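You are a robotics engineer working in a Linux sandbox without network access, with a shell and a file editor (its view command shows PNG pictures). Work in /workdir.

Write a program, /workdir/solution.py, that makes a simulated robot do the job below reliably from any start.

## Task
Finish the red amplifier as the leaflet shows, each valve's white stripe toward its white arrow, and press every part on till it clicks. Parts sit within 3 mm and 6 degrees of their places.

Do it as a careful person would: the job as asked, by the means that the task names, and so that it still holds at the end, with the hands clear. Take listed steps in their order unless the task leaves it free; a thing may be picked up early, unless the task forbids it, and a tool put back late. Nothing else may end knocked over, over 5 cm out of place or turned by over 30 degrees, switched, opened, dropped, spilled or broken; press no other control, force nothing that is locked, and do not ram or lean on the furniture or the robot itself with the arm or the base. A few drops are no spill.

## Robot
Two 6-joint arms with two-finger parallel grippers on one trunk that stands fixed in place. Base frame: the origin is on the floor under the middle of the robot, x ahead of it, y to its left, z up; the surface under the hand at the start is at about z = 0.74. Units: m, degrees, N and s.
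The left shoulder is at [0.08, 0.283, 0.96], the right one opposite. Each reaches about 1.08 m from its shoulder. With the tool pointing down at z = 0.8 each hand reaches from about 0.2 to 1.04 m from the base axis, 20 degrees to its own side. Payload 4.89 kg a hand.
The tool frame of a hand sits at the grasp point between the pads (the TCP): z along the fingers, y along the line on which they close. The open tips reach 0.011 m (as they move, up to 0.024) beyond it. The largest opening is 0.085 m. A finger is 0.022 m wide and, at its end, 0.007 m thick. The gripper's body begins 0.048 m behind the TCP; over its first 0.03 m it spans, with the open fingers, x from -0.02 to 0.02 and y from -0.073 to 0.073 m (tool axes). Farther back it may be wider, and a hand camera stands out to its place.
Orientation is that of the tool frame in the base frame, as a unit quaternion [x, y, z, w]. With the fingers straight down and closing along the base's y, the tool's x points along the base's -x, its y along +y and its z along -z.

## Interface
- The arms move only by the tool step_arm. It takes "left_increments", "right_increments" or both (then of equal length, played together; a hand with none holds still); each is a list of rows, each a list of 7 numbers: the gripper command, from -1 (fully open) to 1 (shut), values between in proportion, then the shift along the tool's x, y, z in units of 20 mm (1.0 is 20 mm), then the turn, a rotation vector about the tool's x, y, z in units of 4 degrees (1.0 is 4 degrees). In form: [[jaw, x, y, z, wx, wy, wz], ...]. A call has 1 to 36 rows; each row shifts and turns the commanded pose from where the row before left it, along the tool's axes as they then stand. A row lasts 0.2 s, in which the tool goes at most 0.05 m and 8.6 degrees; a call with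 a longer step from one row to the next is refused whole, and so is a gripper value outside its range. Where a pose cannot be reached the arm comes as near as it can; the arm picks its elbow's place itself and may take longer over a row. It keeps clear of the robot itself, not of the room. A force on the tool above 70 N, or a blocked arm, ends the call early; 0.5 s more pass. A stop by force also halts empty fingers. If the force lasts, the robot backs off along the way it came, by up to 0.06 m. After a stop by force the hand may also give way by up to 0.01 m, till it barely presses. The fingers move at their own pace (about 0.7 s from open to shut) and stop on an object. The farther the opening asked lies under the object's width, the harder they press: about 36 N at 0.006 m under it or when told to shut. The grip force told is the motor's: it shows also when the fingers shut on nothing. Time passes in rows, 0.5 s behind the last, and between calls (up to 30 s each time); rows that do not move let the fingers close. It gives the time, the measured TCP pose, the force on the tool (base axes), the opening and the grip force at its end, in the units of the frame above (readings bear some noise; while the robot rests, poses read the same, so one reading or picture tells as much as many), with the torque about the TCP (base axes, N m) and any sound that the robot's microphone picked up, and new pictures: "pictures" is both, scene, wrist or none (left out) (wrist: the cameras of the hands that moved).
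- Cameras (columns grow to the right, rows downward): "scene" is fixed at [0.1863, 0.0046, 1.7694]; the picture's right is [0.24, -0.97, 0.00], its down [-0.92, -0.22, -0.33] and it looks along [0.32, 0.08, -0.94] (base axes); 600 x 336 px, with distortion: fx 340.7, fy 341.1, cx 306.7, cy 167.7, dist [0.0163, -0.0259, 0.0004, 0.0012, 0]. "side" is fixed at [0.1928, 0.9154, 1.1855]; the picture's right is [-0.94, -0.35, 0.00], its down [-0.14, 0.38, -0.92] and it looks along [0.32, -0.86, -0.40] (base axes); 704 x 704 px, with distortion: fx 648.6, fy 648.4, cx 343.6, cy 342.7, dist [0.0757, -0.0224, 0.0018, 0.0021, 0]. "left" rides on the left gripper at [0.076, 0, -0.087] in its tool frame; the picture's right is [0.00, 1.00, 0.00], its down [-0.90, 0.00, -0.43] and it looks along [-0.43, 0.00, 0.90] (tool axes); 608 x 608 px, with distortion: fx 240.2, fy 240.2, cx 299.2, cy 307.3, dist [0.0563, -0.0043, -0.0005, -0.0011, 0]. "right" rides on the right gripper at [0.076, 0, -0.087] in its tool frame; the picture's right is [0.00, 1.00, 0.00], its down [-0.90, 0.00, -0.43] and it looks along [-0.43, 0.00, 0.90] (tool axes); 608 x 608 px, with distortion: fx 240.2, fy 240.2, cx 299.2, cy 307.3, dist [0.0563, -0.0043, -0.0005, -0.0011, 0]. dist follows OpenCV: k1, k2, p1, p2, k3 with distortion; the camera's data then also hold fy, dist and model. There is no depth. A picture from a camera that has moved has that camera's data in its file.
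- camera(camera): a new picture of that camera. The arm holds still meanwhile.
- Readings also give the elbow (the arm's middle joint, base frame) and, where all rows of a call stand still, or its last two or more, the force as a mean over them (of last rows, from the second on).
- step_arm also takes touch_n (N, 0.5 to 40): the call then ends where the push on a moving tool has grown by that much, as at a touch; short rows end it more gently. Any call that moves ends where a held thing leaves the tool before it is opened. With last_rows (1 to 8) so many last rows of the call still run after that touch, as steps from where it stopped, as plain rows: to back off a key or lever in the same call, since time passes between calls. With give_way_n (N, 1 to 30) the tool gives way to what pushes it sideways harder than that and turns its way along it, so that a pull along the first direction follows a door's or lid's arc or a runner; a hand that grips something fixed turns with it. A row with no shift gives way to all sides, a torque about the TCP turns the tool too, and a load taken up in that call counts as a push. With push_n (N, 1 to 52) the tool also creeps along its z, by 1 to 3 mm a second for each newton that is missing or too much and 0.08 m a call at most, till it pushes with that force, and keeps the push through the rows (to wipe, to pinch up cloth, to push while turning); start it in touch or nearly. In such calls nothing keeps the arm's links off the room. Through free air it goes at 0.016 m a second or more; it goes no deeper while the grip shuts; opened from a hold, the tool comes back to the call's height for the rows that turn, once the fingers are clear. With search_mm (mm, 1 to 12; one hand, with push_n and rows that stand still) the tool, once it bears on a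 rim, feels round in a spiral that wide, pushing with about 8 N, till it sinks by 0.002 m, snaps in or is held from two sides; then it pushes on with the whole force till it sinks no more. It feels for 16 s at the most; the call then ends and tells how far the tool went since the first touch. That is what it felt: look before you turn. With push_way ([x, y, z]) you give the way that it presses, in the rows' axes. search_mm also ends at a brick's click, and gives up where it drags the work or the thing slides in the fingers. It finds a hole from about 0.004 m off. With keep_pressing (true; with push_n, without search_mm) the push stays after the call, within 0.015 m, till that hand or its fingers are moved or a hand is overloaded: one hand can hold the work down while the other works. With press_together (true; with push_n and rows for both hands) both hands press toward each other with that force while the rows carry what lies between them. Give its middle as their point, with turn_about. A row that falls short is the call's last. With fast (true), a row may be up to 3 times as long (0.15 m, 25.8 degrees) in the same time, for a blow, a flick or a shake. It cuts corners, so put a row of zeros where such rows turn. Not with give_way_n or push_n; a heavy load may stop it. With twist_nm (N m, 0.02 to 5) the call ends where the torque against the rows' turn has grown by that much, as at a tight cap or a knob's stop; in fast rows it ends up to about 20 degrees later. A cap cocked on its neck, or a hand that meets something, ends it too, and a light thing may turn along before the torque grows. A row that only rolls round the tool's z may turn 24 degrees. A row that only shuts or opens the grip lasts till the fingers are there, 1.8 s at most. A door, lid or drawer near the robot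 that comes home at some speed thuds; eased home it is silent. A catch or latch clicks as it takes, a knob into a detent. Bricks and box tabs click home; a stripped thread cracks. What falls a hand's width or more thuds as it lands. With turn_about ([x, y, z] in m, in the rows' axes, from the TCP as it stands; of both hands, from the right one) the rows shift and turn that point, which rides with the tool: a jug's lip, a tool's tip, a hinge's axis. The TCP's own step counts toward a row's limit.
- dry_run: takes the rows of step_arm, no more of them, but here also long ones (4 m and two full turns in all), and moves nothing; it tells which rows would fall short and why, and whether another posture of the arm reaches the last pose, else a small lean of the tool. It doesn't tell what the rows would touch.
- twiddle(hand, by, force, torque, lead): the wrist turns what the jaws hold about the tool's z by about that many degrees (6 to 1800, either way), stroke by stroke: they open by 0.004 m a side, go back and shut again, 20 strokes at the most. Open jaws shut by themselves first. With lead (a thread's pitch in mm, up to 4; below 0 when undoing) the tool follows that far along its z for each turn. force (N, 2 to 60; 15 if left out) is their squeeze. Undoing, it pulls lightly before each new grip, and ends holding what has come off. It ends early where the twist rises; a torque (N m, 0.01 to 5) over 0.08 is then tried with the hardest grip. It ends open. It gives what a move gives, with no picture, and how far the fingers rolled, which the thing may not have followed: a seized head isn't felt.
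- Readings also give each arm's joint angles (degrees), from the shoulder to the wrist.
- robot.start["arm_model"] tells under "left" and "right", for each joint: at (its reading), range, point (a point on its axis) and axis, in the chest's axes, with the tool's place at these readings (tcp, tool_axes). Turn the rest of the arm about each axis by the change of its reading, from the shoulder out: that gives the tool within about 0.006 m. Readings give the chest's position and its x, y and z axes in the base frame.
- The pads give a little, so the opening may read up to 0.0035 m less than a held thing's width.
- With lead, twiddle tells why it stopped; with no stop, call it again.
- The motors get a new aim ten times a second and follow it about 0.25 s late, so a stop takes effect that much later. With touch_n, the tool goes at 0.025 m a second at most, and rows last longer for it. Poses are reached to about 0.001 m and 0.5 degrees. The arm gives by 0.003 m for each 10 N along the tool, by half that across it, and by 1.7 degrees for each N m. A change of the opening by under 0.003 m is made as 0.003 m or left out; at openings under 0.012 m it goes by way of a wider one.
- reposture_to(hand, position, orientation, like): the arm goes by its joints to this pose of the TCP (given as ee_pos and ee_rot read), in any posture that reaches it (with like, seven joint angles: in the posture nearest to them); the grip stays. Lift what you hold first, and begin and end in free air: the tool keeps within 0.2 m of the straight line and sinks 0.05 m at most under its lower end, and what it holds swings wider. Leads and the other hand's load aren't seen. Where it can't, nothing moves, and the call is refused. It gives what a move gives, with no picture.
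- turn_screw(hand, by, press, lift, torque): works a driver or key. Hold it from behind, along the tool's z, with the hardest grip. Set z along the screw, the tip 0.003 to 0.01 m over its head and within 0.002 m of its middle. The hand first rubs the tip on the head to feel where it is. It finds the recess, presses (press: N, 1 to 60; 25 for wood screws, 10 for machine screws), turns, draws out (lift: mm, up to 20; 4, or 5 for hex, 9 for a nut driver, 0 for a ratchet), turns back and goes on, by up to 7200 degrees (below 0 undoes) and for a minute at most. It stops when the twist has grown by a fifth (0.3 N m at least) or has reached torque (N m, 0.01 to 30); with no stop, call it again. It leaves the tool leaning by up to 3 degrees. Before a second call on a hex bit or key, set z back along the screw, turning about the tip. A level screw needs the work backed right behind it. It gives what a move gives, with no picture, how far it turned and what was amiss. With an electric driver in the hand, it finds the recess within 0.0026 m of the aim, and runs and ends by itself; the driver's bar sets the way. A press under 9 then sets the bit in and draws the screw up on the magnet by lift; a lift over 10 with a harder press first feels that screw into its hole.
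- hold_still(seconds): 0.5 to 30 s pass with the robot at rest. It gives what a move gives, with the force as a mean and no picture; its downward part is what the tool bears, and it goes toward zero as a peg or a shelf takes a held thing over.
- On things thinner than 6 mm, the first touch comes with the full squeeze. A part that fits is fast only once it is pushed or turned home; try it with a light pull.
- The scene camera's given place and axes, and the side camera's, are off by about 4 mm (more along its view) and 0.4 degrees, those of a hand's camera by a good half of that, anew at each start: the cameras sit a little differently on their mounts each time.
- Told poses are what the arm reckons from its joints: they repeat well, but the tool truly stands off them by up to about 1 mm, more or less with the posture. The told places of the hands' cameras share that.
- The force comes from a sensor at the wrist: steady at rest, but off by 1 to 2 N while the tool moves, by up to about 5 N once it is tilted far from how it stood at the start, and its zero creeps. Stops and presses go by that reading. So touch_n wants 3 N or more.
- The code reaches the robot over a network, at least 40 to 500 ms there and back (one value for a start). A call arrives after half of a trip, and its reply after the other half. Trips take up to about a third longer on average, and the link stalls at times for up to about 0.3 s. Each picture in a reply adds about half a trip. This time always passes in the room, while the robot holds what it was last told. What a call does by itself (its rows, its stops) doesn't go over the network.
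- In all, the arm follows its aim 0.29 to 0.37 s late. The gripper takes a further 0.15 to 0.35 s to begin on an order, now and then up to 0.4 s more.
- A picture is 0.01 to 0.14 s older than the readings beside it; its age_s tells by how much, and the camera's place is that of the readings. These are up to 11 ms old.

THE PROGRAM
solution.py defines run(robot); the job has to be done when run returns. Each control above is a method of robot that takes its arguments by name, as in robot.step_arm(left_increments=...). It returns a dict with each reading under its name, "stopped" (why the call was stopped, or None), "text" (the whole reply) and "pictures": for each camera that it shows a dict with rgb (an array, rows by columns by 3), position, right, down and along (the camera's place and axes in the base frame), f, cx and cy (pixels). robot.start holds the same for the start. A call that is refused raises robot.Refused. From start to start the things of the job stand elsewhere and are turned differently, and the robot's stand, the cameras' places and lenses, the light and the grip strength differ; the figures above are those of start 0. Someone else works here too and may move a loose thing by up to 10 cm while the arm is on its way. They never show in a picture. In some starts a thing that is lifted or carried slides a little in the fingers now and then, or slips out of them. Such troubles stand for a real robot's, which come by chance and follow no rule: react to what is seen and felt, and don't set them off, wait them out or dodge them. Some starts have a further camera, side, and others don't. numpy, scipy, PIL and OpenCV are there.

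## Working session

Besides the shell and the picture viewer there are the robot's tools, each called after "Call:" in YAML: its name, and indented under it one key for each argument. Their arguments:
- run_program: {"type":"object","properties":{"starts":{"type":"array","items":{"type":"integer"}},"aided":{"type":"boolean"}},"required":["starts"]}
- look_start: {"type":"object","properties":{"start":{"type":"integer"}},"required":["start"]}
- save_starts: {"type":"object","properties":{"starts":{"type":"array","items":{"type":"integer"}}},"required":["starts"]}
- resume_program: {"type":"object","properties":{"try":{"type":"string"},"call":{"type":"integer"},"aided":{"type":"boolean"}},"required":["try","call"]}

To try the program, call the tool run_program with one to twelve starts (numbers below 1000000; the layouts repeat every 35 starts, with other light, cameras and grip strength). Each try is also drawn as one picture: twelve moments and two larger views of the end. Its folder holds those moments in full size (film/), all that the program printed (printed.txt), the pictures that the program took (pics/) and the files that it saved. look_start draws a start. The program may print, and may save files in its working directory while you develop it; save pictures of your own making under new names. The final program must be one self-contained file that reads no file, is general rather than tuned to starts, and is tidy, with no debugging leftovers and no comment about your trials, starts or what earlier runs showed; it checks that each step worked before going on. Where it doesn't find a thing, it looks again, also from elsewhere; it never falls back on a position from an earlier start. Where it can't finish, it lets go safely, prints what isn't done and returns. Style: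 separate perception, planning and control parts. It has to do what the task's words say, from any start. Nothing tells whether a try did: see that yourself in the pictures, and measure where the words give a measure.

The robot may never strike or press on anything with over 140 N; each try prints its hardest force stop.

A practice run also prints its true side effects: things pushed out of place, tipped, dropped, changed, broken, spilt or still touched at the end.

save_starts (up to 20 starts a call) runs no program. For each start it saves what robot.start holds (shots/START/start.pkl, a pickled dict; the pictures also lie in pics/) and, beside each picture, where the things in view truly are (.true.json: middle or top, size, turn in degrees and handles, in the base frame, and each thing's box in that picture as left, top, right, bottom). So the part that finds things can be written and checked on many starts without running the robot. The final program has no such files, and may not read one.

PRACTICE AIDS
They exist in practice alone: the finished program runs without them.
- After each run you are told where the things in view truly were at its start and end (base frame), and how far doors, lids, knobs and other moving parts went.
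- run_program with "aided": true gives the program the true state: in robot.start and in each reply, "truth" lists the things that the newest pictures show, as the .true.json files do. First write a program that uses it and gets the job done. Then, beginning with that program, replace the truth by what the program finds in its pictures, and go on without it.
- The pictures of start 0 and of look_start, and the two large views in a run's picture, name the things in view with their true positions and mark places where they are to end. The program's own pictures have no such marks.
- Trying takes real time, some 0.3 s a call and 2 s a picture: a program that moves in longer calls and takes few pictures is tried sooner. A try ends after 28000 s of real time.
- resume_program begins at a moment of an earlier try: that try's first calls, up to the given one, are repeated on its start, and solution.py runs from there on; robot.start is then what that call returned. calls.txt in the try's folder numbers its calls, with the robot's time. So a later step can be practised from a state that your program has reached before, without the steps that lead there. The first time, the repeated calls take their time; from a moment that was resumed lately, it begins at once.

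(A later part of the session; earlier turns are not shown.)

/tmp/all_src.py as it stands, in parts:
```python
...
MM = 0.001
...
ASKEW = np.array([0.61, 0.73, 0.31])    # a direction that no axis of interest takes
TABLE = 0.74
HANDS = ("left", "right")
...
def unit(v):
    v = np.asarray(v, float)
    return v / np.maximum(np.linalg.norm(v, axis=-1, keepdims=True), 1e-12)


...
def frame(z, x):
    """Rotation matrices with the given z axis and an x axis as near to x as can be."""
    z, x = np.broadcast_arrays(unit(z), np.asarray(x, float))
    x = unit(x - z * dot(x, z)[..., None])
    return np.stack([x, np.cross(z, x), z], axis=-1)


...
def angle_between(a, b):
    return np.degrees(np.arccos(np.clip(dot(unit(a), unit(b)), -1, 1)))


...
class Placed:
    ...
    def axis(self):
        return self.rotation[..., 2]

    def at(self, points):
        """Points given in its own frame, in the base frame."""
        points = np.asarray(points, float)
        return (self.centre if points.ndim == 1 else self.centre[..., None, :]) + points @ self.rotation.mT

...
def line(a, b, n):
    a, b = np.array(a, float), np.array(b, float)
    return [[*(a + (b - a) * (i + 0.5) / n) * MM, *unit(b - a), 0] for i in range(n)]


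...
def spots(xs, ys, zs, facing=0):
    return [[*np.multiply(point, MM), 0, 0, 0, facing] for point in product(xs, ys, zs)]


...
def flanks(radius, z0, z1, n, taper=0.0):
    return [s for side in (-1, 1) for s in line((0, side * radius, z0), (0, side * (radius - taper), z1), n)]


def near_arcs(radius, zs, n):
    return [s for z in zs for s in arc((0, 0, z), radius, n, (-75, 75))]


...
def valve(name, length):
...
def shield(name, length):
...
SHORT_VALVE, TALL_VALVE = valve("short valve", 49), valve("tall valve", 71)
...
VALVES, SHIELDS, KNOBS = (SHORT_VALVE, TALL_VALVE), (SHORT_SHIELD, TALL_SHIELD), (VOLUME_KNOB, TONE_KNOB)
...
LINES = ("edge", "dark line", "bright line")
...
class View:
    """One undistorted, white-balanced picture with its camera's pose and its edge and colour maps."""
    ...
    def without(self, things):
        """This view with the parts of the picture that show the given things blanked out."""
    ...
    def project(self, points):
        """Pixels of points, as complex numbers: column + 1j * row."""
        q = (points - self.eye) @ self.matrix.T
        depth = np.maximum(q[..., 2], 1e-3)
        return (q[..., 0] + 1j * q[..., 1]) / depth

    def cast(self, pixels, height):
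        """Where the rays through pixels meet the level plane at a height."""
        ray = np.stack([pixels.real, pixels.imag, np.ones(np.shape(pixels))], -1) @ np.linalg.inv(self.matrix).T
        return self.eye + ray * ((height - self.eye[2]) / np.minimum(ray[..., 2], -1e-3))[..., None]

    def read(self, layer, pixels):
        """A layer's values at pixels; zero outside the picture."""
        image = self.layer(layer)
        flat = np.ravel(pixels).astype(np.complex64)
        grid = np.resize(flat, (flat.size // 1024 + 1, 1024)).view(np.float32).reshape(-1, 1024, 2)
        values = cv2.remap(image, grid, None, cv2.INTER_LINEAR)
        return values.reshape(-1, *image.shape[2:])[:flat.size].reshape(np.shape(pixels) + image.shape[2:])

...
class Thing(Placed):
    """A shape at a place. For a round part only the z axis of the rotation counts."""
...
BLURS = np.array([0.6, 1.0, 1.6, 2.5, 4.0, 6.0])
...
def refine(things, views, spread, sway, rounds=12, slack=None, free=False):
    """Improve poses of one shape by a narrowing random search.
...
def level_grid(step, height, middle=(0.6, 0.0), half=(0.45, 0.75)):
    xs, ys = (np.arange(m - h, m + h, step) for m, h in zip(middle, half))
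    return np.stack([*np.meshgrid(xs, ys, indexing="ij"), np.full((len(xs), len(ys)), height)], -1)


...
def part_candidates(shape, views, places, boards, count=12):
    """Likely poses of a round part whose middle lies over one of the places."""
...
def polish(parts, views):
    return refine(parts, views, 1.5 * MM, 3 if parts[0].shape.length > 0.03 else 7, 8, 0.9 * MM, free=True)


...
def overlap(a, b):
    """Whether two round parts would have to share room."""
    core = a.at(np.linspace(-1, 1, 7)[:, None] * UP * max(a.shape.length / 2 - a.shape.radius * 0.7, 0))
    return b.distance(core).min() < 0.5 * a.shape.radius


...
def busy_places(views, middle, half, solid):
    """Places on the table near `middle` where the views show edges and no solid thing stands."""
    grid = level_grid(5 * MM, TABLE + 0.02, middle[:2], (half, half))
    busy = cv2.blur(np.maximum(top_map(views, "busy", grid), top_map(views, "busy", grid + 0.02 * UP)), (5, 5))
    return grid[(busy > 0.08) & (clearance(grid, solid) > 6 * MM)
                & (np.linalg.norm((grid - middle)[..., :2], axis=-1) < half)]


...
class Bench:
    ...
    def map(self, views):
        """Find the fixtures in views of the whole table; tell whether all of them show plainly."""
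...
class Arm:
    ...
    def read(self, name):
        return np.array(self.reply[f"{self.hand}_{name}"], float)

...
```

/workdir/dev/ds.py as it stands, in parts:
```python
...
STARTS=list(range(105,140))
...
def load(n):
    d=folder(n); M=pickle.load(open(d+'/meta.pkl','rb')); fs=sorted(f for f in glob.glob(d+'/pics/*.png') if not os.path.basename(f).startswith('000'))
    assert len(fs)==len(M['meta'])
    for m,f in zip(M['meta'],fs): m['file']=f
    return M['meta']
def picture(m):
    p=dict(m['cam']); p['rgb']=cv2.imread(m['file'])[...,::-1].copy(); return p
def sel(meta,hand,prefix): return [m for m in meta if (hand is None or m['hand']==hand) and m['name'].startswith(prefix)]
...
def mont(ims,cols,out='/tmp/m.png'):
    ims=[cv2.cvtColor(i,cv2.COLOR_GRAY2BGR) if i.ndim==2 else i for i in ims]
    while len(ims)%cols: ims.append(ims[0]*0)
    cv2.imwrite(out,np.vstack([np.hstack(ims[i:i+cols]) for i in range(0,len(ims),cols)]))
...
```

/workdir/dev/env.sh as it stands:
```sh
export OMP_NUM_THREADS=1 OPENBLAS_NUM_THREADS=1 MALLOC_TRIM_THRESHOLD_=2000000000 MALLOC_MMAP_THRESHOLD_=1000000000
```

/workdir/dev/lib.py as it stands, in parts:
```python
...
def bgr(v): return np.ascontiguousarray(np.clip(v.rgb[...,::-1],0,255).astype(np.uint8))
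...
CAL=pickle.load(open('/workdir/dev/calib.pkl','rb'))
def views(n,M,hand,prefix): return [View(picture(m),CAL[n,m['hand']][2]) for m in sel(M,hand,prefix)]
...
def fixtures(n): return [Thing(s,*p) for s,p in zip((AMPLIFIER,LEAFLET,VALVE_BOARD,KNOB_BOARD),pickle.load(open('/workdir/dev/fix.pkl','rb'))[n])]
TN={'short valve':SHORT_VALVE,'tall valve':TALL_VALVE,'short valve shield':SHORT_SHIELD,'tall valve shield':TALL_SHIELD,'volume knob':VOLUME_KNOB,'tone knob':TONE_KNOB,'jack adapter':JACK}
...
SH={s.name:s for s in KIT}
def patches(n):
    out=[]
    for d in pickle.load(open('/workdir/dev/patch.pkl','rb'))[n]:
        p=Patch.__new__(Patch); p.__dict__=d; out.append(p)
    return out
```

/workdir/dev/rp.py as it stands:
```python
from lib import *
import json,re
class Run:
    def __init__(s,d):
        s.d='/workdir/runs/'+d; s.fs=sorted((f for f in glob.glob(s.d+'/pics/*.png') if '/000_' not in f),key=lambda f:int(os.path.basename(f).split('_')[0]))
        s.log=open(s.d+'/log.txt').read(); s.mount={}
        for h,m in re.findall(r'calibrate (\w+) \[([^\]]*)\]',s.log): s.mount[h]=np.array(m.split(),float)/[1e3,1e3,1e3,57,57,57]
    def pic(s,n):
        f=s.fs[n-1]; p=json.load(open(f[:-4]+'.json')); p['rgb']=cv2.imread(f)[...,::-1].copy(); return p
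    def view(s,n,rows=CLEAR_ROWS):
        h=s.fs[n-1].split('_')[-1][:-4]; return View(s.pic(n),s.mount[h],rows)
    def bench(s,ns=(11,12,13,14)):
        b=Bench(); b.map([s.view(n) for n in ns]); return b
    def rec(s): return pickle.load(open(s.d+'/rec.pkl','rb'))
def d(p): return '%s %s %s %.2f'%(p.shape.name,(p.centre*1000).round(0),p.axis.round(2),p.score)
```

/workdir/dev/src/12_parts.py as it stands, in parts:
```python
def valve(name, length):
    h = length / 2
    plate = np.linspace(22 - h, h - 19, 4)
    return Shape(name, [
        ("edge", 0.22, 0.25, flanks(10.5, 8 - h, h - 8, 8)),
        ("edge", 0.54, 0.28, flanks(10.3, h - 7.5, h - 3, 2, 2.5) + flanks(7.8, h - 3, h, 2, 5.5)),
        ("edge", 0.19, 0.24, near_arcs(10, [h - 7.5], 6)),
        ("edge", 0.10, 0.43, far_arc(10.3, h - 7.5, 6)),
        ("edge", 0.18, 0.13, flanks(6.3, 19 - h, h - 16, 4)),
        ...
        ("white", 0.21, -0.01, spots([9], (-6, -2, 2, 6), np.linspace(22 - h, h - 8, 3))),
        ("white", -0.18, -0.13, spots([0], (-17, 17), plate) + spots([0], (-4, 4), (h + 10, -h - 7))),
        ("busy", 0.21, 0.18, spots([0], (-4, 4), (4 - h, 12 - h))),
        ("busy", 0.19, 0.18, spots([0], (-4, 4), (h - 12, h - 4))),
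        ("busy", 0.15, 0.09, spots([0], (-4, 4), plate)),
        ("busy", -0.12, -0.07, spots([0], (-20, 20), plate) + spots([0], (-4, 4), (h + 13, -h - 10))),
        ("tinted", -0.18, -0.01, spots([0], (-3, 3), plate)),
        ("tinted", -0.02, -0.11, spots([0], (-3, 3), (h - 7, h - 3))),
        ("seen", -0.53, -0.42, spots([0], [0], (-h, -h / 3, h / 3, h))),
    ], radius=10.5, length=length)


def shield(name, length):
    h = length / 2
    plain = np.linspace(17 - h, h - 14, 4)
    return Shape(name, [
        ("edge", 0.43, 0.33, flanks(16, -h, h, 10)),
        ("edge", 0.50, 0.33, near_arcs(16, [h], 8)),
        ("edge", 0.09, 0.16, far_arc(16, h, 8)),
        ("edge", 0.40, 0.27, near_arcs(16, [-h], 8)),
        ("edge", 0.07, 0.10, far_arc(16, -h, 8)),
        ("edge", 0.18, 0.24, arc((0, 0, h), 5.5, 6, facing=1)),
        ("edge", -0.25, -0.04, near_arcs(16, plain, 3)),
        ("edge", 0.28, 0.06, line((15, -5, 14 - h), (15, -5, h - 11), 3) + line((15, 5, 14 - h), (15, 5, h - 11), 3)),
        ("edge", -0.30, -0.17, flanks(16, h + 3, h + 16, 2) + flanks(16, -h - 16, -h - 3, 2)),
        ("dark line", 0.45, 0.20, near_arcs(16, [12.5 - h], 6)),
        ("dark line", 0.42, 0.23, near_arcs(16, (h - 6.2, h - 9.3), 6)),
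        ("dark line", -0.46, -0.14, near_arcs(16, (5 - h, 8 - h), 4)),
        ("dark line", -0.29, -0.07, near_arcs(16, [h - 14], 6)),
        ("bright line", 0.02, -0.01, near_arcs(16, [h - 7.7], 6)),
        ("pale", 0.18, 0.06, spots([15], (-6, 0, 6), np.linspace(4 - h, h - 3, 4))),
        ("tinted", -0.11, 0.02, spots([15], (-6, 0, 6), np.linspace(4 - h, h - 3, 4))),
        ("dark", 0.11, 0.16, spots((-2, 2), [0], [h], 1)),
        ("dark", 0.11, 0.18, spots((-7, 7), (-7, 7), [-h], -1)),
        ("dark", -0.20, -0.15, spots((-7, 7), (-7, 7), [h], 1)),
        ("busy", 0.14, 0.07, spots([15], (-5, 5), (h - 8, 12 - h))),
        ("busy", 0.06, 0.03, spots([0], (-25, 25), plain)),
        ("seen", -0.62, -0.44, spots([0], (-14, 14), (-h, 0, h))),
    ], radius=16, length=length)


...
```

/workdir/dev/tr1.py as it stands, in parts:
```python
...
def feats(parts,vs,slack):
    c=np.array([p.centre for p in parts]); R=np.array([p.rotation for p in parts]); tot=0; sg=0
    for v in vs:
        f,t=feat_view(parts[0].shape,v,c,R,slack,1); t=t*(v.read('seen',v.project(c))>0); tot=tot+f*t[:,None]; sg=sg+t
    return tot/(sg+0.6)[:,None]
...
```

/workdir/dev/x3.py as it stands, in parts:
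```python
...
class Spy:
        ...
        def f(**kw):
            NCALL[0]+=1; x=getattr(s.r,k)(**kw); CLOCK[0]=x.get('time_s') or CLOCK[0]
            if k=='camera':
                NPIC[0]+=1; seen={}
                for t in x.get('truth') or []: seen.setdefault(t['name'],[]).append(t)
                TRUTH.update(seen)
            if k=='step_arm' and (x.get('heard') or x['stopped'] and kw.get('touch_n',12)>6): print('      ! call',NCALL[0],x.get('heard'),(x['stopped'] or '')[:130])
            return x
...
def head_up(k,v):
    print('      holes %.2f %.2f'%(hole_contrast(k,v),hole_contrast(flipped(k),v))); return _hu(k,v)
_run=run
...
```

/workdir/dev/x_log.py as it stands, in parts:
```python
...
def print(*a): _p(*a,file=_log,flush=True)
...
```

View /tmp/m.png

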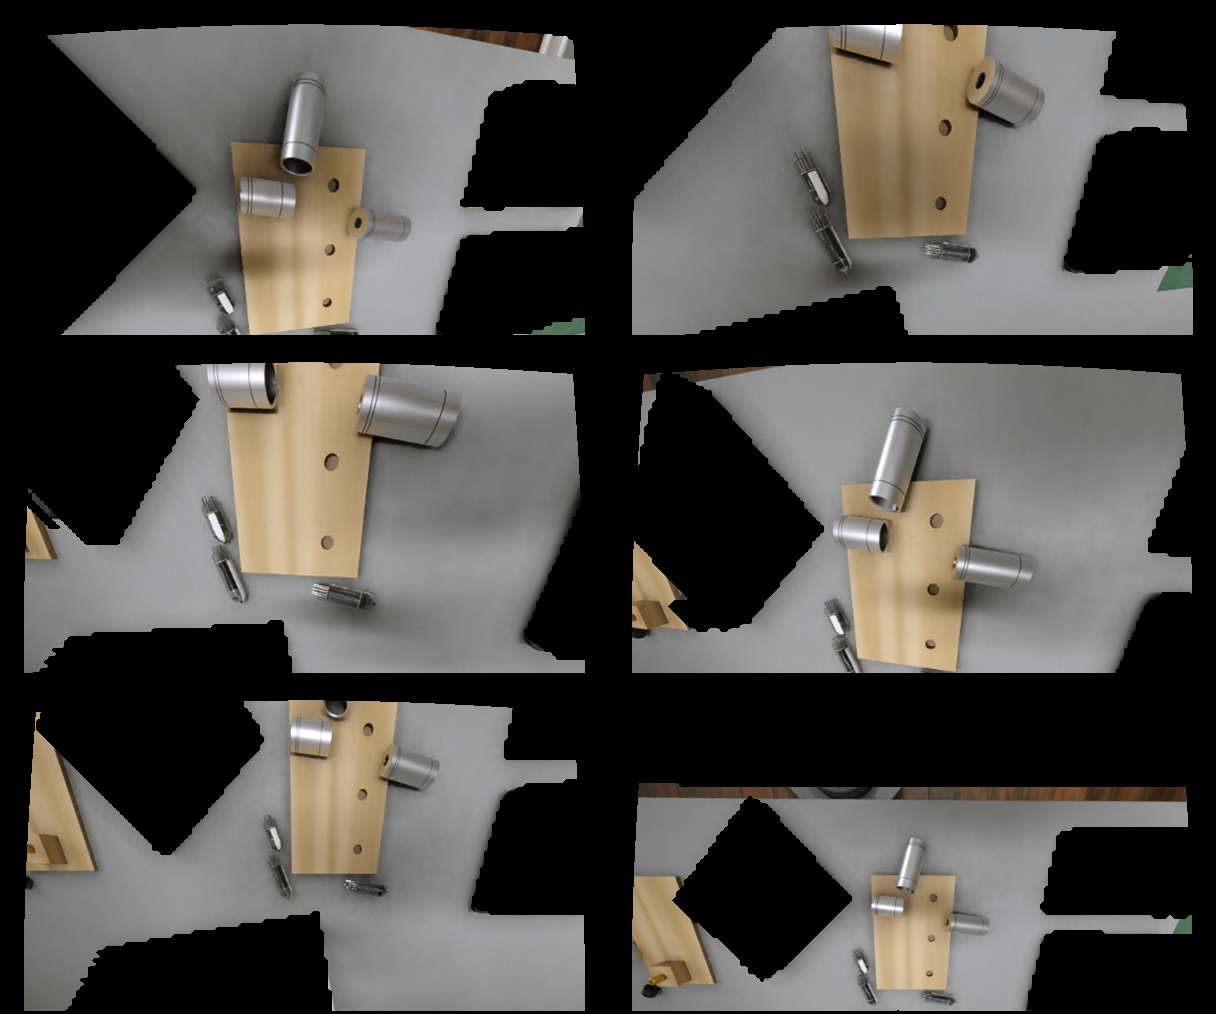

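```bash
cd /workdir/dev; cat tr1.py; echo ------; cat tr2.py; ls -la *.pkl; ls /workdir/runs | head -80 | tr '\n' ' '; python - <<'E'
from ds import *
M=load(124); print([(m['hand'][0],m['name']) for m in M])
E
```

```text
# gather features of candidates and true poses
import lib,sys,re
from lib import *
from multiprocessing import Pool
src=open('/tmp/all_src.py').read()
mv=src[src.index('def match_view('):src.index('def refine(')].replace('def match_view','def feat_view').replace('shape.cues','shape.onehot').replace('(scores[:, 0] * (1 - end_on) + scores[:, 1] * end_on) / np.maximum(seen, 0.1)','np.hstack([scores*(1-end_on[:,None]),scores*end_on[:,None]])/np.maximum(seen,0.1)[:,None]')
exec(mv)
class Rec:
    def __init__(s,name,cues,**k): s.cues=cues
ns_=dict(lib.__dict__); ns_['Shape']=Rec; exec(open('src/12_parts.py').read(),ns_)
for s,r in zip(KIT,ns_['KIT']):
    s.onehot={}; s.groups=r.cues
    for g,(layer,a,b,sm) in enumerate(r.cues):
        rows=[[*x,*(np.eye(len(r.cues))[g]/len(sm))] for x in sm]; s.onehot[layer]=np.float32([*s.onehot.get(layer,[]),*rows])
def feats(parts,vs,slack):
    c=np.array([p.centre for p in parts]); R=np.array([p.rotation for p in parts]); tot=0; sg=0
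    for v in vs:
        f,t=feat_view(parts[0].shape,v,c,R,slack,1); t=t*(v.read('seen',v.project(c))>0); tot=tot+f*t[:,None]; sg=sg+t
    return tot/(sg+0.6)[:,None]
TR=pickle.load(open('true.pkl','rb'))
def kind(p,T):
    "1 right, 0 wrong, -1 undecided"
    out=0
    for t in T:
        if t.shape is not p.shape: continue
        d=np.linalg.norm(t.centre-p.centre); a=angle_between(t.axis,p.axis)
        if p.shape in KNOBS and abs(t.axis[2])<0.3: a=min(a,180-a)
        if d<0.0035 and a<10: return 1
        if d<0.007 and a<22: out=-1
    return out
def job(n):
    M=load(n); a,l,vb,kb=fixtures(n); fl,cl=patches(n); fl.gap=fl.gap+0.02; out=[]; msg=''; t0=time.time(); rng=np.random.default_rng(n)
    if n in(123,131): a.centre=a.centre+[0,0,0]
    T=[Thing(SH[p['name']],p['centre'],p['R']) for p in TR[n]]; chosen=[]
    for hand,b,half,kit in(('left',vb,0.3,KIT[:6]),('right',kb,0.2,KIT[6:8])):
        hide=[a,l,fl,cl]
        vs=[v.without(hide) for v in views(n,M,hand,'high')+views(n,M,hand,'mid')]
        pl=busy_places(vs,b.centre,half,hide); C=[]
        for s in dict.fromkeys(kit):
            c=part_candidates(s,vs,pl,[vb,kb]); C+=c
            pos=[t for t in T if t.shape is s]; pos=refine(pos,vs,0.8*MM,1.5,6,0.9*MM,free=True)
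            for t,q in zip([t for t in T if t.shape is s],pos): t.score=q.score
            allp=pos+c; y=[1]*len(pos)+[kind(p,T) for p in c]
            out.append((s.name,'far',feats(allp,vs,0.9*MM),np.array(y),np.array([p.axis[2] for p in allp])))
        ch=choose_parts(C,kit); chosen+=[(p.shape.name,p.centre,p.rotation,p.score) for p in ch]
        for t in T:
            if t.shape in kit and not any(kind(p,[t]) for p in ch):
                msg+=' | %s z%.1f true %.2f cand %.2f'%(t.shape.name,t.axis[2],t.score,max([p.score for p in C if kind(p,[t])]+[0]))
        msg+=' [%.2f/%.2f]'%(min(t.score for t in T if t.shape in kit),max([p.score for p in C if all(not overlap(p,t) and not overlap(t,p) for t in T)]+[0]))
        if n in(123,131): hide=hide[1:]
        cm=sel(M,hand,'close')
        for i in range(0,len(cm)-1,2):
            k=cm[i]['name'].split('|')[1]
            if k=='jack adapter': continue
            vs=[View(picture(m),CAL[n,hand][2]).without(hide) for m in cm[i:i+2]]
            aim=vs[0].cast(np.array(299+192j),0.765); t=min([t for t in T if t.shape is TN[k]],key=lambda t:np.linalg.norm(t.centre-aim))
            if np.linalg.norm((t.centre-aim)[:2])>0.03: continue
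            pl=level_grid(5*MM,TABLE,t.centre[:2]+rng.uniform(-.002,.002,2),(0.03,0.03)).reshape(-1,3); C=[]
            for s in dict.fromkeys(kit):
                c=part_candidates(s,vs,pl,[vb,kb],4); C+=c
                pos=refine([t],vs,0.8*MM,1.5,6,0.9*MM,free=True) if s is t.shape else []
                allp=pos+c; y=[1]*len(pos)+[kind(p,T) for p in c]
                out.append((s.name,'near',feats(allp,vs,0.9*MM),np.array(y),np.array([p.axis[2] for p in allp])))
            C=[p for p in C if (overlap(p,t) or overlap(t,p)) and not any(kind(p,[u]) for u in T if u is not t)] or C; best=max(C,key=lambda p:p.score)
            if not kind(best,T): msg+=' | NEAR %s z%.1f -> %s %.2f (%.2f) d%.0f a%.0f'%(t.shape.name,t.axis[2],best.shape.name,best.score,max([p.score for p in C if kind(p,[t])]+[0]),np.linalg.norm(best.centre-t.centre)*1000,angle_between(best.axis,t.axis))
    print(n,msg,flush=True)
    return out,chosen
if __name__=='__main__':
    cv2.setNumThreads(1); ns=[int(x) for x in sys.argv[2:]] or STARTS
    r=dict(zip(ns,Pool(2).map(job,ns,1))); pickle.dump({n:x[0] for n,x in r.items()},open(f'feat{sys.argv[1]}.pkl','wb')); pickle.dump({n:x[1] for n,x in r.items()},open('coarse.pkl','wb'))
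------
# fit cue weights
import sys,pickle,re,numpy as np
from scipy.optimize import minimize
np.set_printoptions(precision=2,suppress=True,linewidth=200)
D=[(n,*r) for f in sys.argv[2:] for n,rs in pickle.load(open(f'feat{f}.pkl','rb')).items() for r in rs]
src=open('src/12_parts.py').read(); LAM=float(sys.argv[1])
pat=r'(\n        \((?:"[a-z ]+"|colour), )(-?\d\.\d\d), (-?\d\.\d\d)'
W=np.array([[float(m[2]),float(m[3])] for m in re.finditer(pat,src)])
W0=np.array([[float(m[2]),float(m[3])] for m in re.finditer(pat,open('parts0.py').read())])
o=0; new=W.copy()
for fam in('valve','shield','knob'):
    R=[d for d in D if d[1].endswith(fam)]
    X=np.vstack([r[3] for r in R]); y=np.concatenate([r[4] for r in R]); N=np.concatenate([[r[0]]*len(r[4]) for r in R]); grp=np.concatenate([[i]*len(r[4]) for i,r in enumerate(R)])
    z=np.concatenate([r[5] for r in R])
    k=y>=0; X,y,N,z=X[k],y[k],N[k],z[k]; G=X.shape[1]//2; w0=W0[o:o+G].T.ravel()
    K=14.0; TH=0.3
    def fit(m):
        sw=np.where(y[m]==1,1.0,0.5)*np.where((np.abs(z[m])>0.9)&(y[m]==1),1.5,1); s=2*y[m]-1
        def f(w):
            u=s*K*(X[m]@w-TH); d=w-w0; e=d[:G]-d[G:]; lam=np.ones(2*G); lam[[G-1,2*G-1]]=0.1
            g=-(sw*s*K/(1+np.exp(u)))@X[m]+2*LAM*lam*d+LAM*np.r_[e,-e]
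            return sw@np.logaddexp(0,-u)+LAM*(lam*d)@d+LAM/2*e@e,g
        return minimize(f,w0,jac=True,method='L-BFGS-B').x
    cv=np.zeros(len(y))
    for i in range(5): cv[N%5==i]=X[N%5==i]@fit(N%5!=i)
    w=fit(N>0); old=X@W[o:o+G].T.ravel()
    for nm,s in(('old',old),('cv',cv),('fit',X@w)):
        print(fam,nm,'pos',(y==1).sum(),np.percentile(s[y==1],[0,1,5,50]),'neg',(y==0).sum(),np.percentile(s[y==0],[50,95,99,100]),'overlap %.3f'%min(((s[y==1]<t).mean()+(s[y==0]>t).mean()) for t in np.arange(0,1,.01)))
    new[o:o+G]=w.reshape(2,G).T; o+=G
it=iter(new)
def sub(m):
    a,b=next(it); return '%s%.2f, %.2f'%(m[1],round(a,2)+0.0,round(b,2)+0.0)
open('parts_new.py','w').write(re.sub(pat,sub,src))
-rw-r--r-- 1 agent agent    17213 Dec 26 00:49 calib.pkl
-rw-r--r-- 1 agent agent    56626 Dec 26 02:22 coarse.pkl
-rw-r--r-- 1 agent agent  3881764 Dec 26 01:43 feat0.pkl
-rw-r--r-- 1 agent agent  3717298 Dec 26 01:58 feat1.pkl
-rw-r--r-- 1 agent agent  3914916 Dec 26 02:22 feat2.pkl
-rw-r--r-- 1 agent agent    24518 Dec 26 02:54 fix.pkl
-rw-r--r-- 1 agent agent    24518 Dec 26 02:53 fix0.pkl
-rw-r--r-- 1 agent agent 25784940 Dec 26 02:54 patch.pkl
-rw-r--r-- 1 agent agent 25784940 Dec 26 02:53 patch0.pkl
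-rw-r--r-- 1 agent agent   129538 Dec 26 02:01 true.pkl
-rw-r--r-- 1 agent agent   129538 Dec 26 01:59 true0.pkl
003_start0 004_start0 005_start0 006_start0 007_start0 008_start0 009_start0 010_start0 011_start0 012_start0 013_start0 014_start106 014_start107 015_start105 015_start108 015_start109 015_start110 015_start111 015_start112 015_start113 015_start114 015_start115 015_start116 015_start117 015_start118 016_start119 016_start120 016_start121 016_start122 016_start123 016_start124 016_start125 016_start126 016_start127 016_start128 016_start129 017_start130 017_start131 017_start132 017_start133 017_start134 017_start135 017_start136 017_start137 017_start138 017_start139 018_start11 018_start27 019_start19 019_start5 020_start19 020_start5 021_start19 021_start5 [('l', 'high0'), ('l', 'high1'), ('r', 'high0'), ('r', 'high1'), ('l', 'amp0'), ('l', 'amp1'), ('l', 'amp2'), ('l', 'mid0'), ('l', 'mid1'), ('l', 'mid2'), ('l', 'mid3'), ('l', 'close|tall valve shield|0|0'), ('l', 'close|tall valve shield|0|1'), ('l', 'close|tall valve|1|0'), ('l', 'close|tall valve|1|1'), ('l', 'close|tall valve|0|0'), ('l', 'close|tall valve|0|1'), ('l', 'close|short valve|0|0'), ('l', 'close|short valve|0|1'), ('l', 'close|short valve shield|0|0'), ('l', 'close|short valve shield|0|1'), ('l', 'close|tall valve shield|1|0'), ('l', 'close|tall valve shield|1|1'), ('r', 'amp0'), ('r', 'amp1'), ('r', 'amp2'), ('r', 'mid0'), ('r', 'mid1'), ('r', 'close|jack adapter|0|0'), ('r', 'close|jack adapter|0|1'), ('r', 'close|tone knob|0|0'), ('r', 'close|tone knob|0|1'), ('r', 'close|volume knob|0|0'), ('r', 'close|volume knob|0|1')]
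```

```bash
cd /workdir/dev; cat > t31.py <<'E'
from rp import *
import tr1
r=Run('021_start19'); b=r.bench()
vs=[r.view(n) for n in (15,16,17,18)]
p=Thing(SHORT_VALVE,np.array([.5515,.156,.7505]),frame(np.array([.93,.36,0]),ASKEW))
q=Thing(TALL_VALVE,np.array([.632,.310,.7505]),frame(np.array([.19,.98,0]),ASKEW))
F=tr1.feats([p],vs,0.9*MM)[0]; F2=tr1.feats([q],vs,0.9*MM)[0]; G=len(p.shape.groups)
for g,(l,a,bb,sm) in enumerate(p.shape.groups): print(g,l,a,bb,'f %.2f'%(F[g]+F[g+G]),'c %.3f'%(a*F[g]+bb*F[g+G]),' other c %.3f'%(a*F2[g]+bb*F2[g+G]))
ims=[]
for v in vs:
  for t in (p,):
    im=cv2.resize(bgr(v),None,fx=6,fy=6,interpolation=cv2.INTER_CUBIC); c=v.project(t.centre)*6; im=cv2.copyMakeBorder(im,200,200,200,200,0); x,y=int(c.real),int(c.imag); ims.append(im[y:y+400,x+50:x+350])
mont(ims,4)
E
. ./env.sh; python t31.py
```

```text
0 edge 0.22 0.25 f 0.28 c 0.062  other c 0.075
1 edge 0.54 0.28 f 0.18 c 0.094  other c 0.262
2 edge 0.19 0.24 f -0.19 c -0.035  other c 0.056
3 edge 0.1 0.43 f -0.09 c -0.009  other c 0.000
4 edge 0.18 0.13 f 0.39 c 0.069  other c 0.051
5 edge 0.26 0.08 f 0.22 c 0.057  other c 0.097
6 edge 0.07 -0.04 f 0.02 c 0.002  other c 0.011
7 edge 0.35 0.33 f 0.04 c 0.014  other c -0.058
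8 edge 0.16 0.09 f 0.06 c 0.010  other c 0.010
9 edge 0.39 0.17 f 0.06 c 0.021  other c 0.114
10 edge -0.1 0.07 f -0.33 c 0.030  other c 0.013
11 edge -0.16 -0.13 f 0.04 c -0.007  other c -0.000
12 edge -0.18 -0.13 f -0.00 c 0.001  other c -0.007
13 bright line 0.27 0.06 f 0.06 c 0.015  other c 0.018
14 bright line 0.16 0.13 f -0.17 c -0.027  other c 0.048
15 bright line 0.22 0.05 f 0.18 c 0.039  other c 0.055
16 edge 0.06 0.05 f 0.26 c 0.016  other c 0.013
17 dark line -0.02 -0.03 f -0.34 c 0.007  other c -0.000
18 dark line 0.02 0.0 f 0.20 c 0.004  other c 0.002
19 dark 0.12 0.08 f 0.20 c 0.024  other c 0.085
20 dark 0.15 0.27 f 0.24 c 0.038  other c 0.146
21 dark -0.14 -0.08 f 0.52 c -0.071  other c -0.004
22 dark -0.02 -0.1 f 0.15 c -0.003  other c -0.006
23 dark -0.23 -0.08 f 0.28 c -0.063  other c -0.019
24 white 0.21 -0.01 f 0.49 c 0.098  other c 0.000
25 white -0.18 -0.13 f 0.01 c -0.002  other c -0.007
26 busy 0.21 0.18 f 0.24 c 0.050  other c 0.041
27 busy 0.19 0.18 f 0.27 c 0.051  other c 0.050
28 busy 0.15 0.09 f 0.29 c 0.043  other c 0.049
29 busy -0.12 -0.07 f 0.05 c -0.006  other c -0.008
30 tinted -0.18 -0.01 f 0.00 c -0.000  other c -0.000
31 tinted -0.02 -0.11 f 0.03 c -0.001  other c -0.000
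32 seen -0.53 -0.42 f 0.96 c -0.502  other c -0.476
```

View /tmp/m.png

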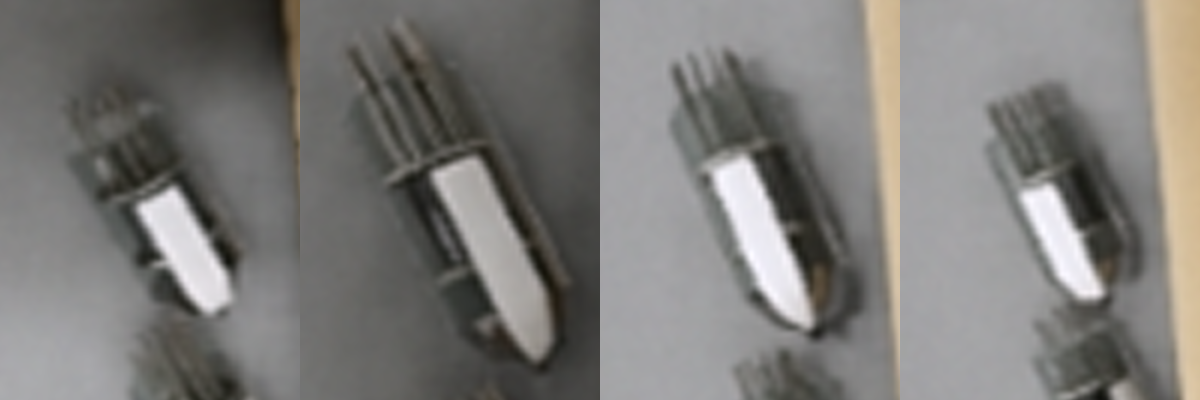

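```bash
cd /workdir/dev; cat > mine.py <<'E'
# mine candidate poses (valves etc.) with the present model; store poses and labels
import sys
from lib import *
from multiprocessing import Pool
TR=pickle.load(open('true.pkl','rb'))
def kind(p,T):
    out=0
    for t in T:
        if t.shape is not p.shape: continue
        d=np.linalg.norm(t.centre-p.centre); a=angle_between(t.axis,p.axis)
        if p.shape in KNOBS and abs(t.axis[2])<0.3: a=min(a,180-a)
        if d<0.0035 and a<10: return 1
        if d<0.007 and a<22: out=-1
    return out
def groups(n):
    "view sets of the valve side: (key, views, aim or None)"
    M=load(n); a,l,vb,kb=fixtures(n); fl,cl=patches(n); fl.gap=fl.gap+0.02; hide=[a,l,fl,cl]
    T=[Thing(SH[p['name']],p['centre'],p['R']) for p in TR[n]]
    yield 'far',[v.without(hide) for v in views(n,M,'left','high')+views(n,M,'left','mid')],None,T,hide,[vb,kb]
    if n in(123,131): hide=hide[1:]
    for hand in HANDS:
        cm=sel(M,hand,'close')
        for i in range(0,len(cm)-1,2):
            k=cm[i]['name'].split('|')[1]
            vs=[View(picture(m),CAL[n,hand][2]).without(hide) for m in cm[i:i+2]]
            aim=vs[0].cast(np.array(299+192j),0.765); t=min([t for t in T if t.shape is TN[k]],key=lambda t:np.linalg.norm(t.centre-aim))
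            if np.linalg.norm((t.centre-aim)[:2])<0.03: yield (hand,i),vs,t,T,hide,[vb,kb]
def job(n):
    out={}; rng=np.random.default_rng(n+int(sys.argv[1])*1000)
    for key,vs,t,T,hide,B in groups(n):
        pl=busy_places(vs,B[0].centre,0.3,hide) if t is None else level_grid(5*MM,TABLE,t.centre[:2]+rng.uniform(-.002,.002,2),(0.03,0.03)).reshape(-1,3)
        for s in VALVES:
            c=part_candidates(s,vs,pl,B,12 if t is None else 4)
            pos=[u for u in (T if t is None else [t]) if u.shape is s]
            # the nearest wrong readings of true valves
            wrong=[Thing(s,u.centre+k*u.axis,u.rotation*f) for u in (T if t is None else [t]) if u.shape in VALVES for f in ([1,1,1],[1,-1,-1]) for k in ([0] if u.shape is s else [-0.011,0.011]) if (u.shape is not s or f[1]<0) and (abs(u.axis[2])<0.7)]
            c+=polish(wrong,vs) if wrong else []
            pos=refine(pos,vs,0.8*MM,1.5,6,0.9*MM,free=True) if pos else []
            allp=pos+c; y=[1]*len(pos)+[kind(p,T) for p in c]; y=[v if v!=1 or i<len(pos) else -1 for i,v in enumerate(y)]
            on=[next((i for i,u in enumerate(T) if overlap(p,u) or overlap(u,p)),-1) for p in allp]
            out[key,s.name]=(np.array([p.centre for p in allp]),np.array([p.rotation for p in allp]),np.array(y),np.array(on))
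    return out
if __name__=='__main__':
    cv2.setNumThreads(1); pickle.dump(dict(zip(STARTS,Pool(2).map(job,STARTS,1))),open(f'mined{sys.argv[1]}.pkl','wb'))
E
. ./env.sh; time python mine.py 0
```

```text
real	7m32.493s
user	14m27.406s
sys	0m10.576s
```

```bash
cd /workdir/dev; cat > feat.py <<'E'
# per-view features of mined poses for the cue groups in a parts file
import lib,sys
from lib import *
import mine
from multiprocessing import Pool
class Rec:
    def __init__(s,name,cues,**k): s.cues=cues; s.name=name
ns_=dict(lib.__dict__); ns_['Shape']=Rec; exec(open(sys.argv[1]).read(),ns_)
GR={r.name:[(c[0],np.float32(c[-1])) for c in r.cues] for r in ns_['VALVES']}
def fv(groups,view,centres,rotations,slack=0.9*MM):
    offset=view.eye-centres; distance=np.linalg.norm(offset,axis=1); axes=frame(rotations[:,:,2],offset+1e-6)
    matrix,origin=np.float32(view.matrix@axes),np.float32(-offset@view.matrix.T); eye=np.float32(np.einsum('ni,nij->nj',offset,axes))
    blur=BLURS[np.argmin(np.abs(np.log(BLURS*np.median(distance)/(slack*view.lens[0,0]))))]; sight=np.float32(unit(eye)); F=[]; S=[]
    for layer,s in groups:
        points,tangents,facing=np.split(s,[3,6],axis=1)
        x,y,z=(matrix[:,k]@points.T+origin[:,k,None] for k in range(3)); pixels=(x+1j*y)/np.maximum(z,1e-3)
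        if layer in LINES:
            x,y,z=(matrix[:,k]@tangents.T for k in range(3)); along=(x+1j*y-pixels*z)**2; marks=view.read(('blurred',layer,blur),pixels)
            values=-(marks[...,0]*along.real+marks[...,1]*along.imag)/(np.abs(along)+1e-9); values*=np.sqrt(np.maximum(1-(sight@tangents.T)**2,0))
        else: values=view.read(layer,pixels)
        values=values*(eye[:,2:]*facing.T>=points[:,2]*facing.T)
        F.append(np.c_[values.mean(1),np.maximum(values,0).mean(1)])
        if layer=='edge': S.append(view.read('seen',pixels))
    seen=np.hstack(S).mean(1)
    return np.float32(np.stack(F,1)/np.maximum(seen,0.1)[:,None,None]),sight[:,2]**2,np.maximum(2.5*seen-1.5,0)**2/distance*(view.read('seen',view.project(centres))>0)
MINED=[pickle.load(open(f'mined{k}.pkl','rb')) for k in sys.argv[3:]]
def job(n):
    out=[]
    for key,vs,t,T,hide,B in mine.groups(n):
        for name,g in GR.items():
            c,R,y,on=(np.concatenate(x) for x in zip(*[m[n][key,name] for m in MINED]))
            F,E,W=(np.stack(x,1) for x in zip(*[fv(g,v,c,R) for v in vs]))
            out.append(dict(n=n,key=key,name=name,F=F,E=E,W=W,y=y,on=on,z=R[:,2,2],valve=[u.shape in VALVES for u in T]))
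    return out
if __name__=='__main__':
    cv2.setNumThreads(1); pickle.dump(sum(Pool(2).map(job,STARTS,1),[]),open(sys.argv[2],'wb'))
E
python - <<'E'
s=open('/workdir/dev/src/12_parts.py').read()
extra='''        ("stark", 0.00, 0.00, spots([4], (-4, 0, 4), plate)),
        ("stark", 0.00, 0.00, spots([2], (-4, 0, 4), (h - 12, h - 7, h - 3))),
        ("stark", 0.00, 0.00, spots([0], (-3, 3), (4 - h, 9 - h, 14 - h))),
        ("stark", 0.00, 0.00, spots([0], (-16, 16), plate)),
        ("stark", 0.00, 0.00, spots([0], (-4, 4), (h + 6, h + 12))),
        ("stark", 0.00, 0.00, spots([0], (-4, 4), (-h - 5, -h - 10))),
        ("white", 0.00, 0.00, spots([9], (-6, -2, 2, 6), (8 - h, 14 - h))),
        ("white", 0.00, 0.00, spots([9], (-6, -2, 2, 6), [23 - h])),
        ("white", 0.00, 0.00, spots([7], (-4, 0, 4), [h - 4])),
        ("edge", 0.00, 0.00, [s for y in (-7, -3.5, 0, 3.5, 7) for s in line((9, y, 21 - h), (9, y, h - 8), 4)]),
        ("edge", 0.00, 0.00, near_arcs(10.5, [20 - h], 6)),
        ("edge", 0.00, 0.00, flanks(14, 8 - h, h - 8, 4) + flanks(18, 8 - h, h - 8, 4)),
        ("bright line", 0.00, 0.00, [s for y in (-6, -4, -2, 0, 2, 4, 6) for s in line((3, y, -h), (3, y, 7 - h), 2)]),
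        ("dark line", 0.00, 0.00, [s for y in (-6, -4, -2, 0, 2, 4, 6) for s in line((3, y, -h), (3, y, 7 - h), 2)]),
        ("edge", 0.00, 0.00, [s for y in (-6, -4, -2, 0, 2, 4, 6) for s in line((3, y, -h), (3, y, 17 - h), 3)]),
        ("edge", 0.00, 0.00, flanks(10.5, -h, 6 - h, 2)),
        ("edge", 0.00, 0.00, flanks(10.5, h - 3, h + 2, 2)),
        ("busy", 0.00, 0.00, spots([0], (-4, 4), (h + 6, h + 10))),
        ("busy", 0.00, 0.00, spots([0], (-4, 4), (-h - 6, -h - 10))),
        ("busy", 0.00, 0.00, spots([0], (-4, 4), [19 - h])),
        ("pale", 0.00, 0.00, spots([3], (-4, 0, 4), plate)),
'''
s=s.replace('        ("seen", -0.53',extra+'        ("seen", -0.53')
s+='''
def make_stark(self):
    g = np.log(cv2.GaussianBlur(self.rgb, (0, 0), 0.8).max(-1) + 10)
    ground = np.log(cv2.medianBlur(np.uint8(self.rgb.max(-1).clip(0, 255)), 61) + 10.0)
    return np.clip((np.abs(g - ground) - 0.08) / 0.4, 0, 1)
View.make_stark = make_stark
'''
open('/workdir/dev/partsA.py','w').write(s)
E
. ./env.sh; time python feat.py partsA.py fA.pkl 0
```

```text
real	3m30.958s
user	6m47.958s
sys	0m3.170s
```

```bash
cd /workdir/dev; cat > fit.py <<'E'
import sys,pickle,re,numpy as np
from scipy.optimize import minimize
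np.set_printoptions(precision=2,suppress=True,linewidth=200)
class Data:
    def __init__(s,fs):
        D=[d for f in fs for d in pickle.load(open(f,'rb'))]; F=[];E=[];W=[];I=[];s.meta=[]; i=0
        for d in D:
            for k in np.flatnonzero(d['y']>=0):
                w=d['W'][k]/(d['W'][k].sum()+0.6); m=w>0.01
                if not m.any(): continue
                F.append(d['F'][k][m]);E.append(d['E'][k][m]);W.append(w[m]);I.append([i]*m.sum()); i+=1
                on=d['on'][k]; s.meta.append((d['n'],str(d['key']),d['y'][k],on,on>=0 and d['valve'][on],d['z'][k],d['name']))
        s.F=np.concatenate(F);s.E=np.concatenate(E);s.W=np.concatenate(W);s.I=np.concatenate(I); s.N=i
        s.n,s.key,s.y,s.on,s.onv,s.z,s.name=(np.array(x) for x in zip(*s.meta))
        pos={(n,k,o):i for i,(n,k,y,o) in enumerate(zip(s.n,s.key,s.y,s.on)) if y==1}
        s.pairs=np.array([(pos[n,k,o],i) for i,(n,k,y,o) in enumerate(zip(s.n,s.key,s.y,s.on)) if y==0 and (n,k,o) in pos])
def score(D,X,w,grad=False):
    w=w.reshape(-1,X.shape[1]); S=X@w.T
    if len(w)>2:
        M=S[:,1:]; P=np.exp(25*(M-M.max(1,keepdims=True))); P/=P.sum(1,keepdims=True); side=M.max(1)
    else: P=np.ones((len(S),1)); side=S[:,1]
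    s=np.bincount(D.I,D.W*(D.E*S[:,0]+(1-D.E)*side),D.N)
    if not grad: return s
    return s,lambda g:((g[D.I]*D.W)[:,None]*np.c_[D.E,(1-D.E)[:,None]*P]).T@X
def train(D,X,w0,m,lam=3.0,init=None,l1=0):
    K=14.;sg=2*D.y-1.; sw=np.where(D.y==1,1.5,np.where(D.onv,0.1,0.5))*m; pr=D.pairs[m[D.pairs[:,0]]]; G=X.shape[1]; L=np.ones(G); L[np.argmin(w0[1])]=0.1
    def f(w):
        s,back=score(D,X,w,True); u=sg*K*(s-0.3); g=-sw*sg*K/(1+np.exp(u)); loss=sw@np.logaddexp(0,-u)
        v=K*(s[pr[:,0]]-s[pr[:,1]]-0.05); loss+=0.5*np.logaddexp(0,-v).sum(); q=0.5*K/(1+np.exp(v)); g+=np.bincount(pr[:,1],q,D.N)-np.bincount(pr[:,0],q,D.N)
        d=w.reshape(-1,G)-w0; e=d-d.mean(0); gr=back(g)+2*lam*L*d+2*lam*e; loss+=lam*(L*d*d).sum()+lam*(e*e).sum()
        if l1: r=np.sqrt((w.reshape(-1,G)**2).sum(0)+1e-5); loss+=l1*r.sum(); gr+=l1*w.reshape(-1,G)/r
        return loss,gr.ravel()
    return minimize(f,(w0 if init is None else init).ravel(),jac=True,method='L-BFGS-B',options=dict(maxiter=150)).x.reshape(-1,G)
def report(tag,D,s,verbose=False):
    out=tag
    for nm,m in(('far',D.key=='far'),('near',D.key!='far')):
        pr=D.pairs[m[D.pairs[:,0]]]; mg=np.full(D.N,9.); np.minimum.at(mg,pr[:,0],s[pr[:,0]]-s[pr[:,1]])
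        out+=' | %s pos %s bg %s oth %s marg %s'%(nm,np.percentile(s[m&(D.y==1)],[0,2,10,50]),np.percentile(s[m&(D.on<0)],[99,100]),np.percentile(s[m&(D.on>=0)&~D.onv],[99,100]),np.sort(mg)[[0,1,2,5]])
    print(out,flush=True)
    if verbose:
        for i in np.argsort(np.where(D.y==1,s,9))[:8]: print('  low',D.meta[i],'%.2f'%s[i])
        mg=np.full(D.N,9.); np.minimum.at(mg,D.pairs[:,0],s[D.pairs[:,0]]-s[D.pairs[:,1]])
        for i in np.argsort(mg)[:8]: print('  marg',D.meta[i],'%.2f %.2f'%(s[i],mg[i]))
def cv(D,X,w0,**k):
    s=np.zeros(D.N)
    for i in range(5): s[D.n%5==i]=score(D,X,train(D,X,w0,D.n%5!=i,**k))[D.n%5==i]
    return s
def weights(f):
    src=open(f).read(); src=src[src.index('def valve('):src.index('def shield(')]
    r=re.findall(r'\n        \("([a-z ]+)", (-?\d\.\d\d), (-?\d\.\d\d)',src); return [x[0] for x in r],np.array([[float(x[2]),float(x[1])] for x in r]).T
E
cat > t32.py <<'E'
from fit import *
D=Data(['fA.pkl']); L,w=weights('partsA.py'); print(D.N,len(D.F),len(D.pairs),(D.y==1).sum()); X=D.F[...,0].astype(float); G=len(L)
report('old',D,score(D,X,w))
old=np.r_[:32,G-1]
report('retrain',D,cv(D,X[:,old],w[:,old]))
report('+feat',D,cv(D,X,w))
w3=w[[0,1,1]]; init=w3.copy(); init[2,24]+=0.6; init[2,-1]-=0.15
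report('mix',D,cv(D,X,w3,init=init),1)
XP=D.F[...,1].astype(float)
report('mix relu',D,cv(D,XP,w3,init=init),1)
E
. ./env.sh; time python t32.py
```

```text
5002 12347 2273 210
old | far pos [0.09 0.23 0.32 0.48] bg [0.34 0.35] oth [0.24 0.32] marg [0.11 0.12 0.14 0.17] | near pos [0.35 0.37 0.46 0.6 ] bg [0.12 0.2 ] oth [0.3  0.46] marg [0.06 0.12 0.12 0.17]
retrain | far pos [0.09 0.24 0.33 0.6 ] bg [0.29 0.39] oth [0.23 0.24] marg [0.19 0.22 0.22 0.28] | near pos [0.28 0.45 0.53 0.79] bg [-0.01  0.04] oth [0.16 0.36] marg [0.05 0.16 0.25 0.3 ]
+feat | far pos [0.13 0.25 0.36 0.63] bg [0.3  0.37] oth [0.16 0.38] marg [0.19 0.21 0.21 0.28] | near pos [0.33 0.48 0.57 0.81] bg [-0.01  0.04] oth [0.13 0.3 ] marg [0.17 0.17 0.24 0.43]
mix | far pos [0.13 0.25 0.37 0.62] bg [0.28 0.37] oth [0.16 0.37] marg [0.2  0.21 0.21 0.28] | near pos [0.34 0.45 0.57 0.8 ] bg [-0.01  0.06] oth [0.13 0.29] marg [0.16 0.19 0.24 0.42]
  low (124, 'far', np.int64(1), np.int64(0), True, np.float64(-0.01150390024108206), 'short valve') 0.13
  low (138, 'far', np.int64(1), np.int64(2), True, np.float64(0.9998456523911183), 'tall valve') 0.24
  low (108, 'far', np.int64(1), np.int64(0), True, np.float64(0.016815432424176078), 'short valve') 0.25
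  low (124, 'far', np.int64(1), np.int64(1), True, np.float64(-0.03500428968369903), 'tall valve') 0.25
  low (128, 'far', np.int64(1), np.int64(2), True, np.float64(0.9999953221619511), 'tall valve') 0.29
  low (115, 'far', np.int64(1), np.int64(2), True, np.float64(-0.07571912034556413), 'tall valve') 0.33
  low (108, 'far', np.int64(1), np.int64(1), True, np.float64(0.06914885907839446), 'tall valve') 0.33
  low (139, "('left', 2)", np.int64(1), np.int64(1), True, np.float64(-0.005343595698986662), 'tall valve') 0.34
  marg (138, "('left', 8)", np.int64(1), np.int64(2), True, np.float64(0.9999085104341913), 'tall valve') 0.44 0.16
  marg (106, "('left', 8)", np.int64(1), np.int64(0), True, np.float64(-0.002918851362813929), 'short valve') 0.34 0.19
  marg (138, 'far', np.int64(1), np.int64(1), True, np.float64(0.014897046263534634), 'tall valve') 0.36 0.20
  marg (112, 'far', np.int64(1), np.int64(0), True, np.float64(-0.02465975903224943), 'short valve') 0.65 0.21
  marg (124, 'far', np.int64(1), np.int64(1), True, np.float64(-0.03500428968369903), 'tall valve') 0.25 0.21
  marg (127, "('left', 0)", np.int64(1), np.int64(1), True, np.float64(0.9999807398881776), 'tall valve') 0.66 0.24
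  marg (110, 'far', np.int64(1), np.int64(1), True, np.float64(0.9997434104537709), 'tall valve') 0.37 0.25
  marg (124, 'far', np.int64(1), np.int64(2), True, np.float64(-0.028880321463505002), 'tall valve') 0.62 0.26
mix relu | far pos [0.13 0.22 0.39 0.6 ] bg [0.27 0.31] oth [0.21 0.24] marg [0.11 0.15 0.21 0.24] | near pos [0.25 0.41 0.53 0.75] bg [-0.01  0.1 ] oth [0.15 0.28] marg [0.09 0.16 0.27 0.33]
  low (124, 'far', np.int64(1), np.int64(0), True, np.float64(-0.01150390024108206), 'short valve') 0.13
  low (124, 'far', np.int64(1), np.int64(1), True, np.float64(-0.03500428968369903), 'tall valve') 0.17
  low (138, 'far', np.int64(1), np.int64(2), True, np.float64(0.9998456523911183), 'tall valve') 0.22
  low (108, 'far', np.int64(1), np.int64(0), True, np.float64(0.016815432424176078), 'short valve') 0.23
  low (106, "('left', 8)", np.int64(1), np.int64(0), True, np.float64(-0.002918851362813929), 'short valve') 0.25
  low (108, 'far', np.int64(1), np.int64(1), True, np.float64(0.06914885907839446), 'tall valve') 0.25
  low (128, 'far', np.int64(1), np.int64(2), True, np.float64(0.9999953221619511), 'tall valve') 0.28
  low (110, 'far', np.int64(1), np.int64(1), True, np.float64(0.9997434104537709), 'tall valve') 0.33
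  marg (106, "('left', 8)", np.int64(1), np.int64(0), True, np.float64(-0.002918851362813929), 'short valve') 0.25 0.09
  marg (124, 'far', np.int64(1), np.int64(1), True, np.float64(-0.03500428968369903), 'tall valve') 0.17 0.11
  marg (108, 'far', np.int64(1), np.int64(1), True, np.float64(0.06914885907839446), 'tall valve') 0.25 0.15
  marg (138, "('left', 8)", np.int64(1), np.int64(2), True, np.float64(0.9999085104341913), 'tall valve') 0.41 0.16
  marg (124, 'far', np.int64(1), np.int64(2), True, np.float64(-0.028880321463505002), 'tall valve') 0.65 0.21
  marg (110, 'far', np.int64(1), np.int64(1), True, np.float64(0.9997434104537709), 'tall valve') 0.33 0.22
  marg (112, 'far', np.int64(1), np.int64(0), True, np.float64(-0.02465975903224943), 'short valve') 0.64 0.24
  marg (138, 'far', np.int64(1), np.int64(2), True, np.float64(0.9998456523911183), 'tall valve') 0.22 0.24
real	0m7.394s
user	0m7.260s
sys	0m0.112s
```

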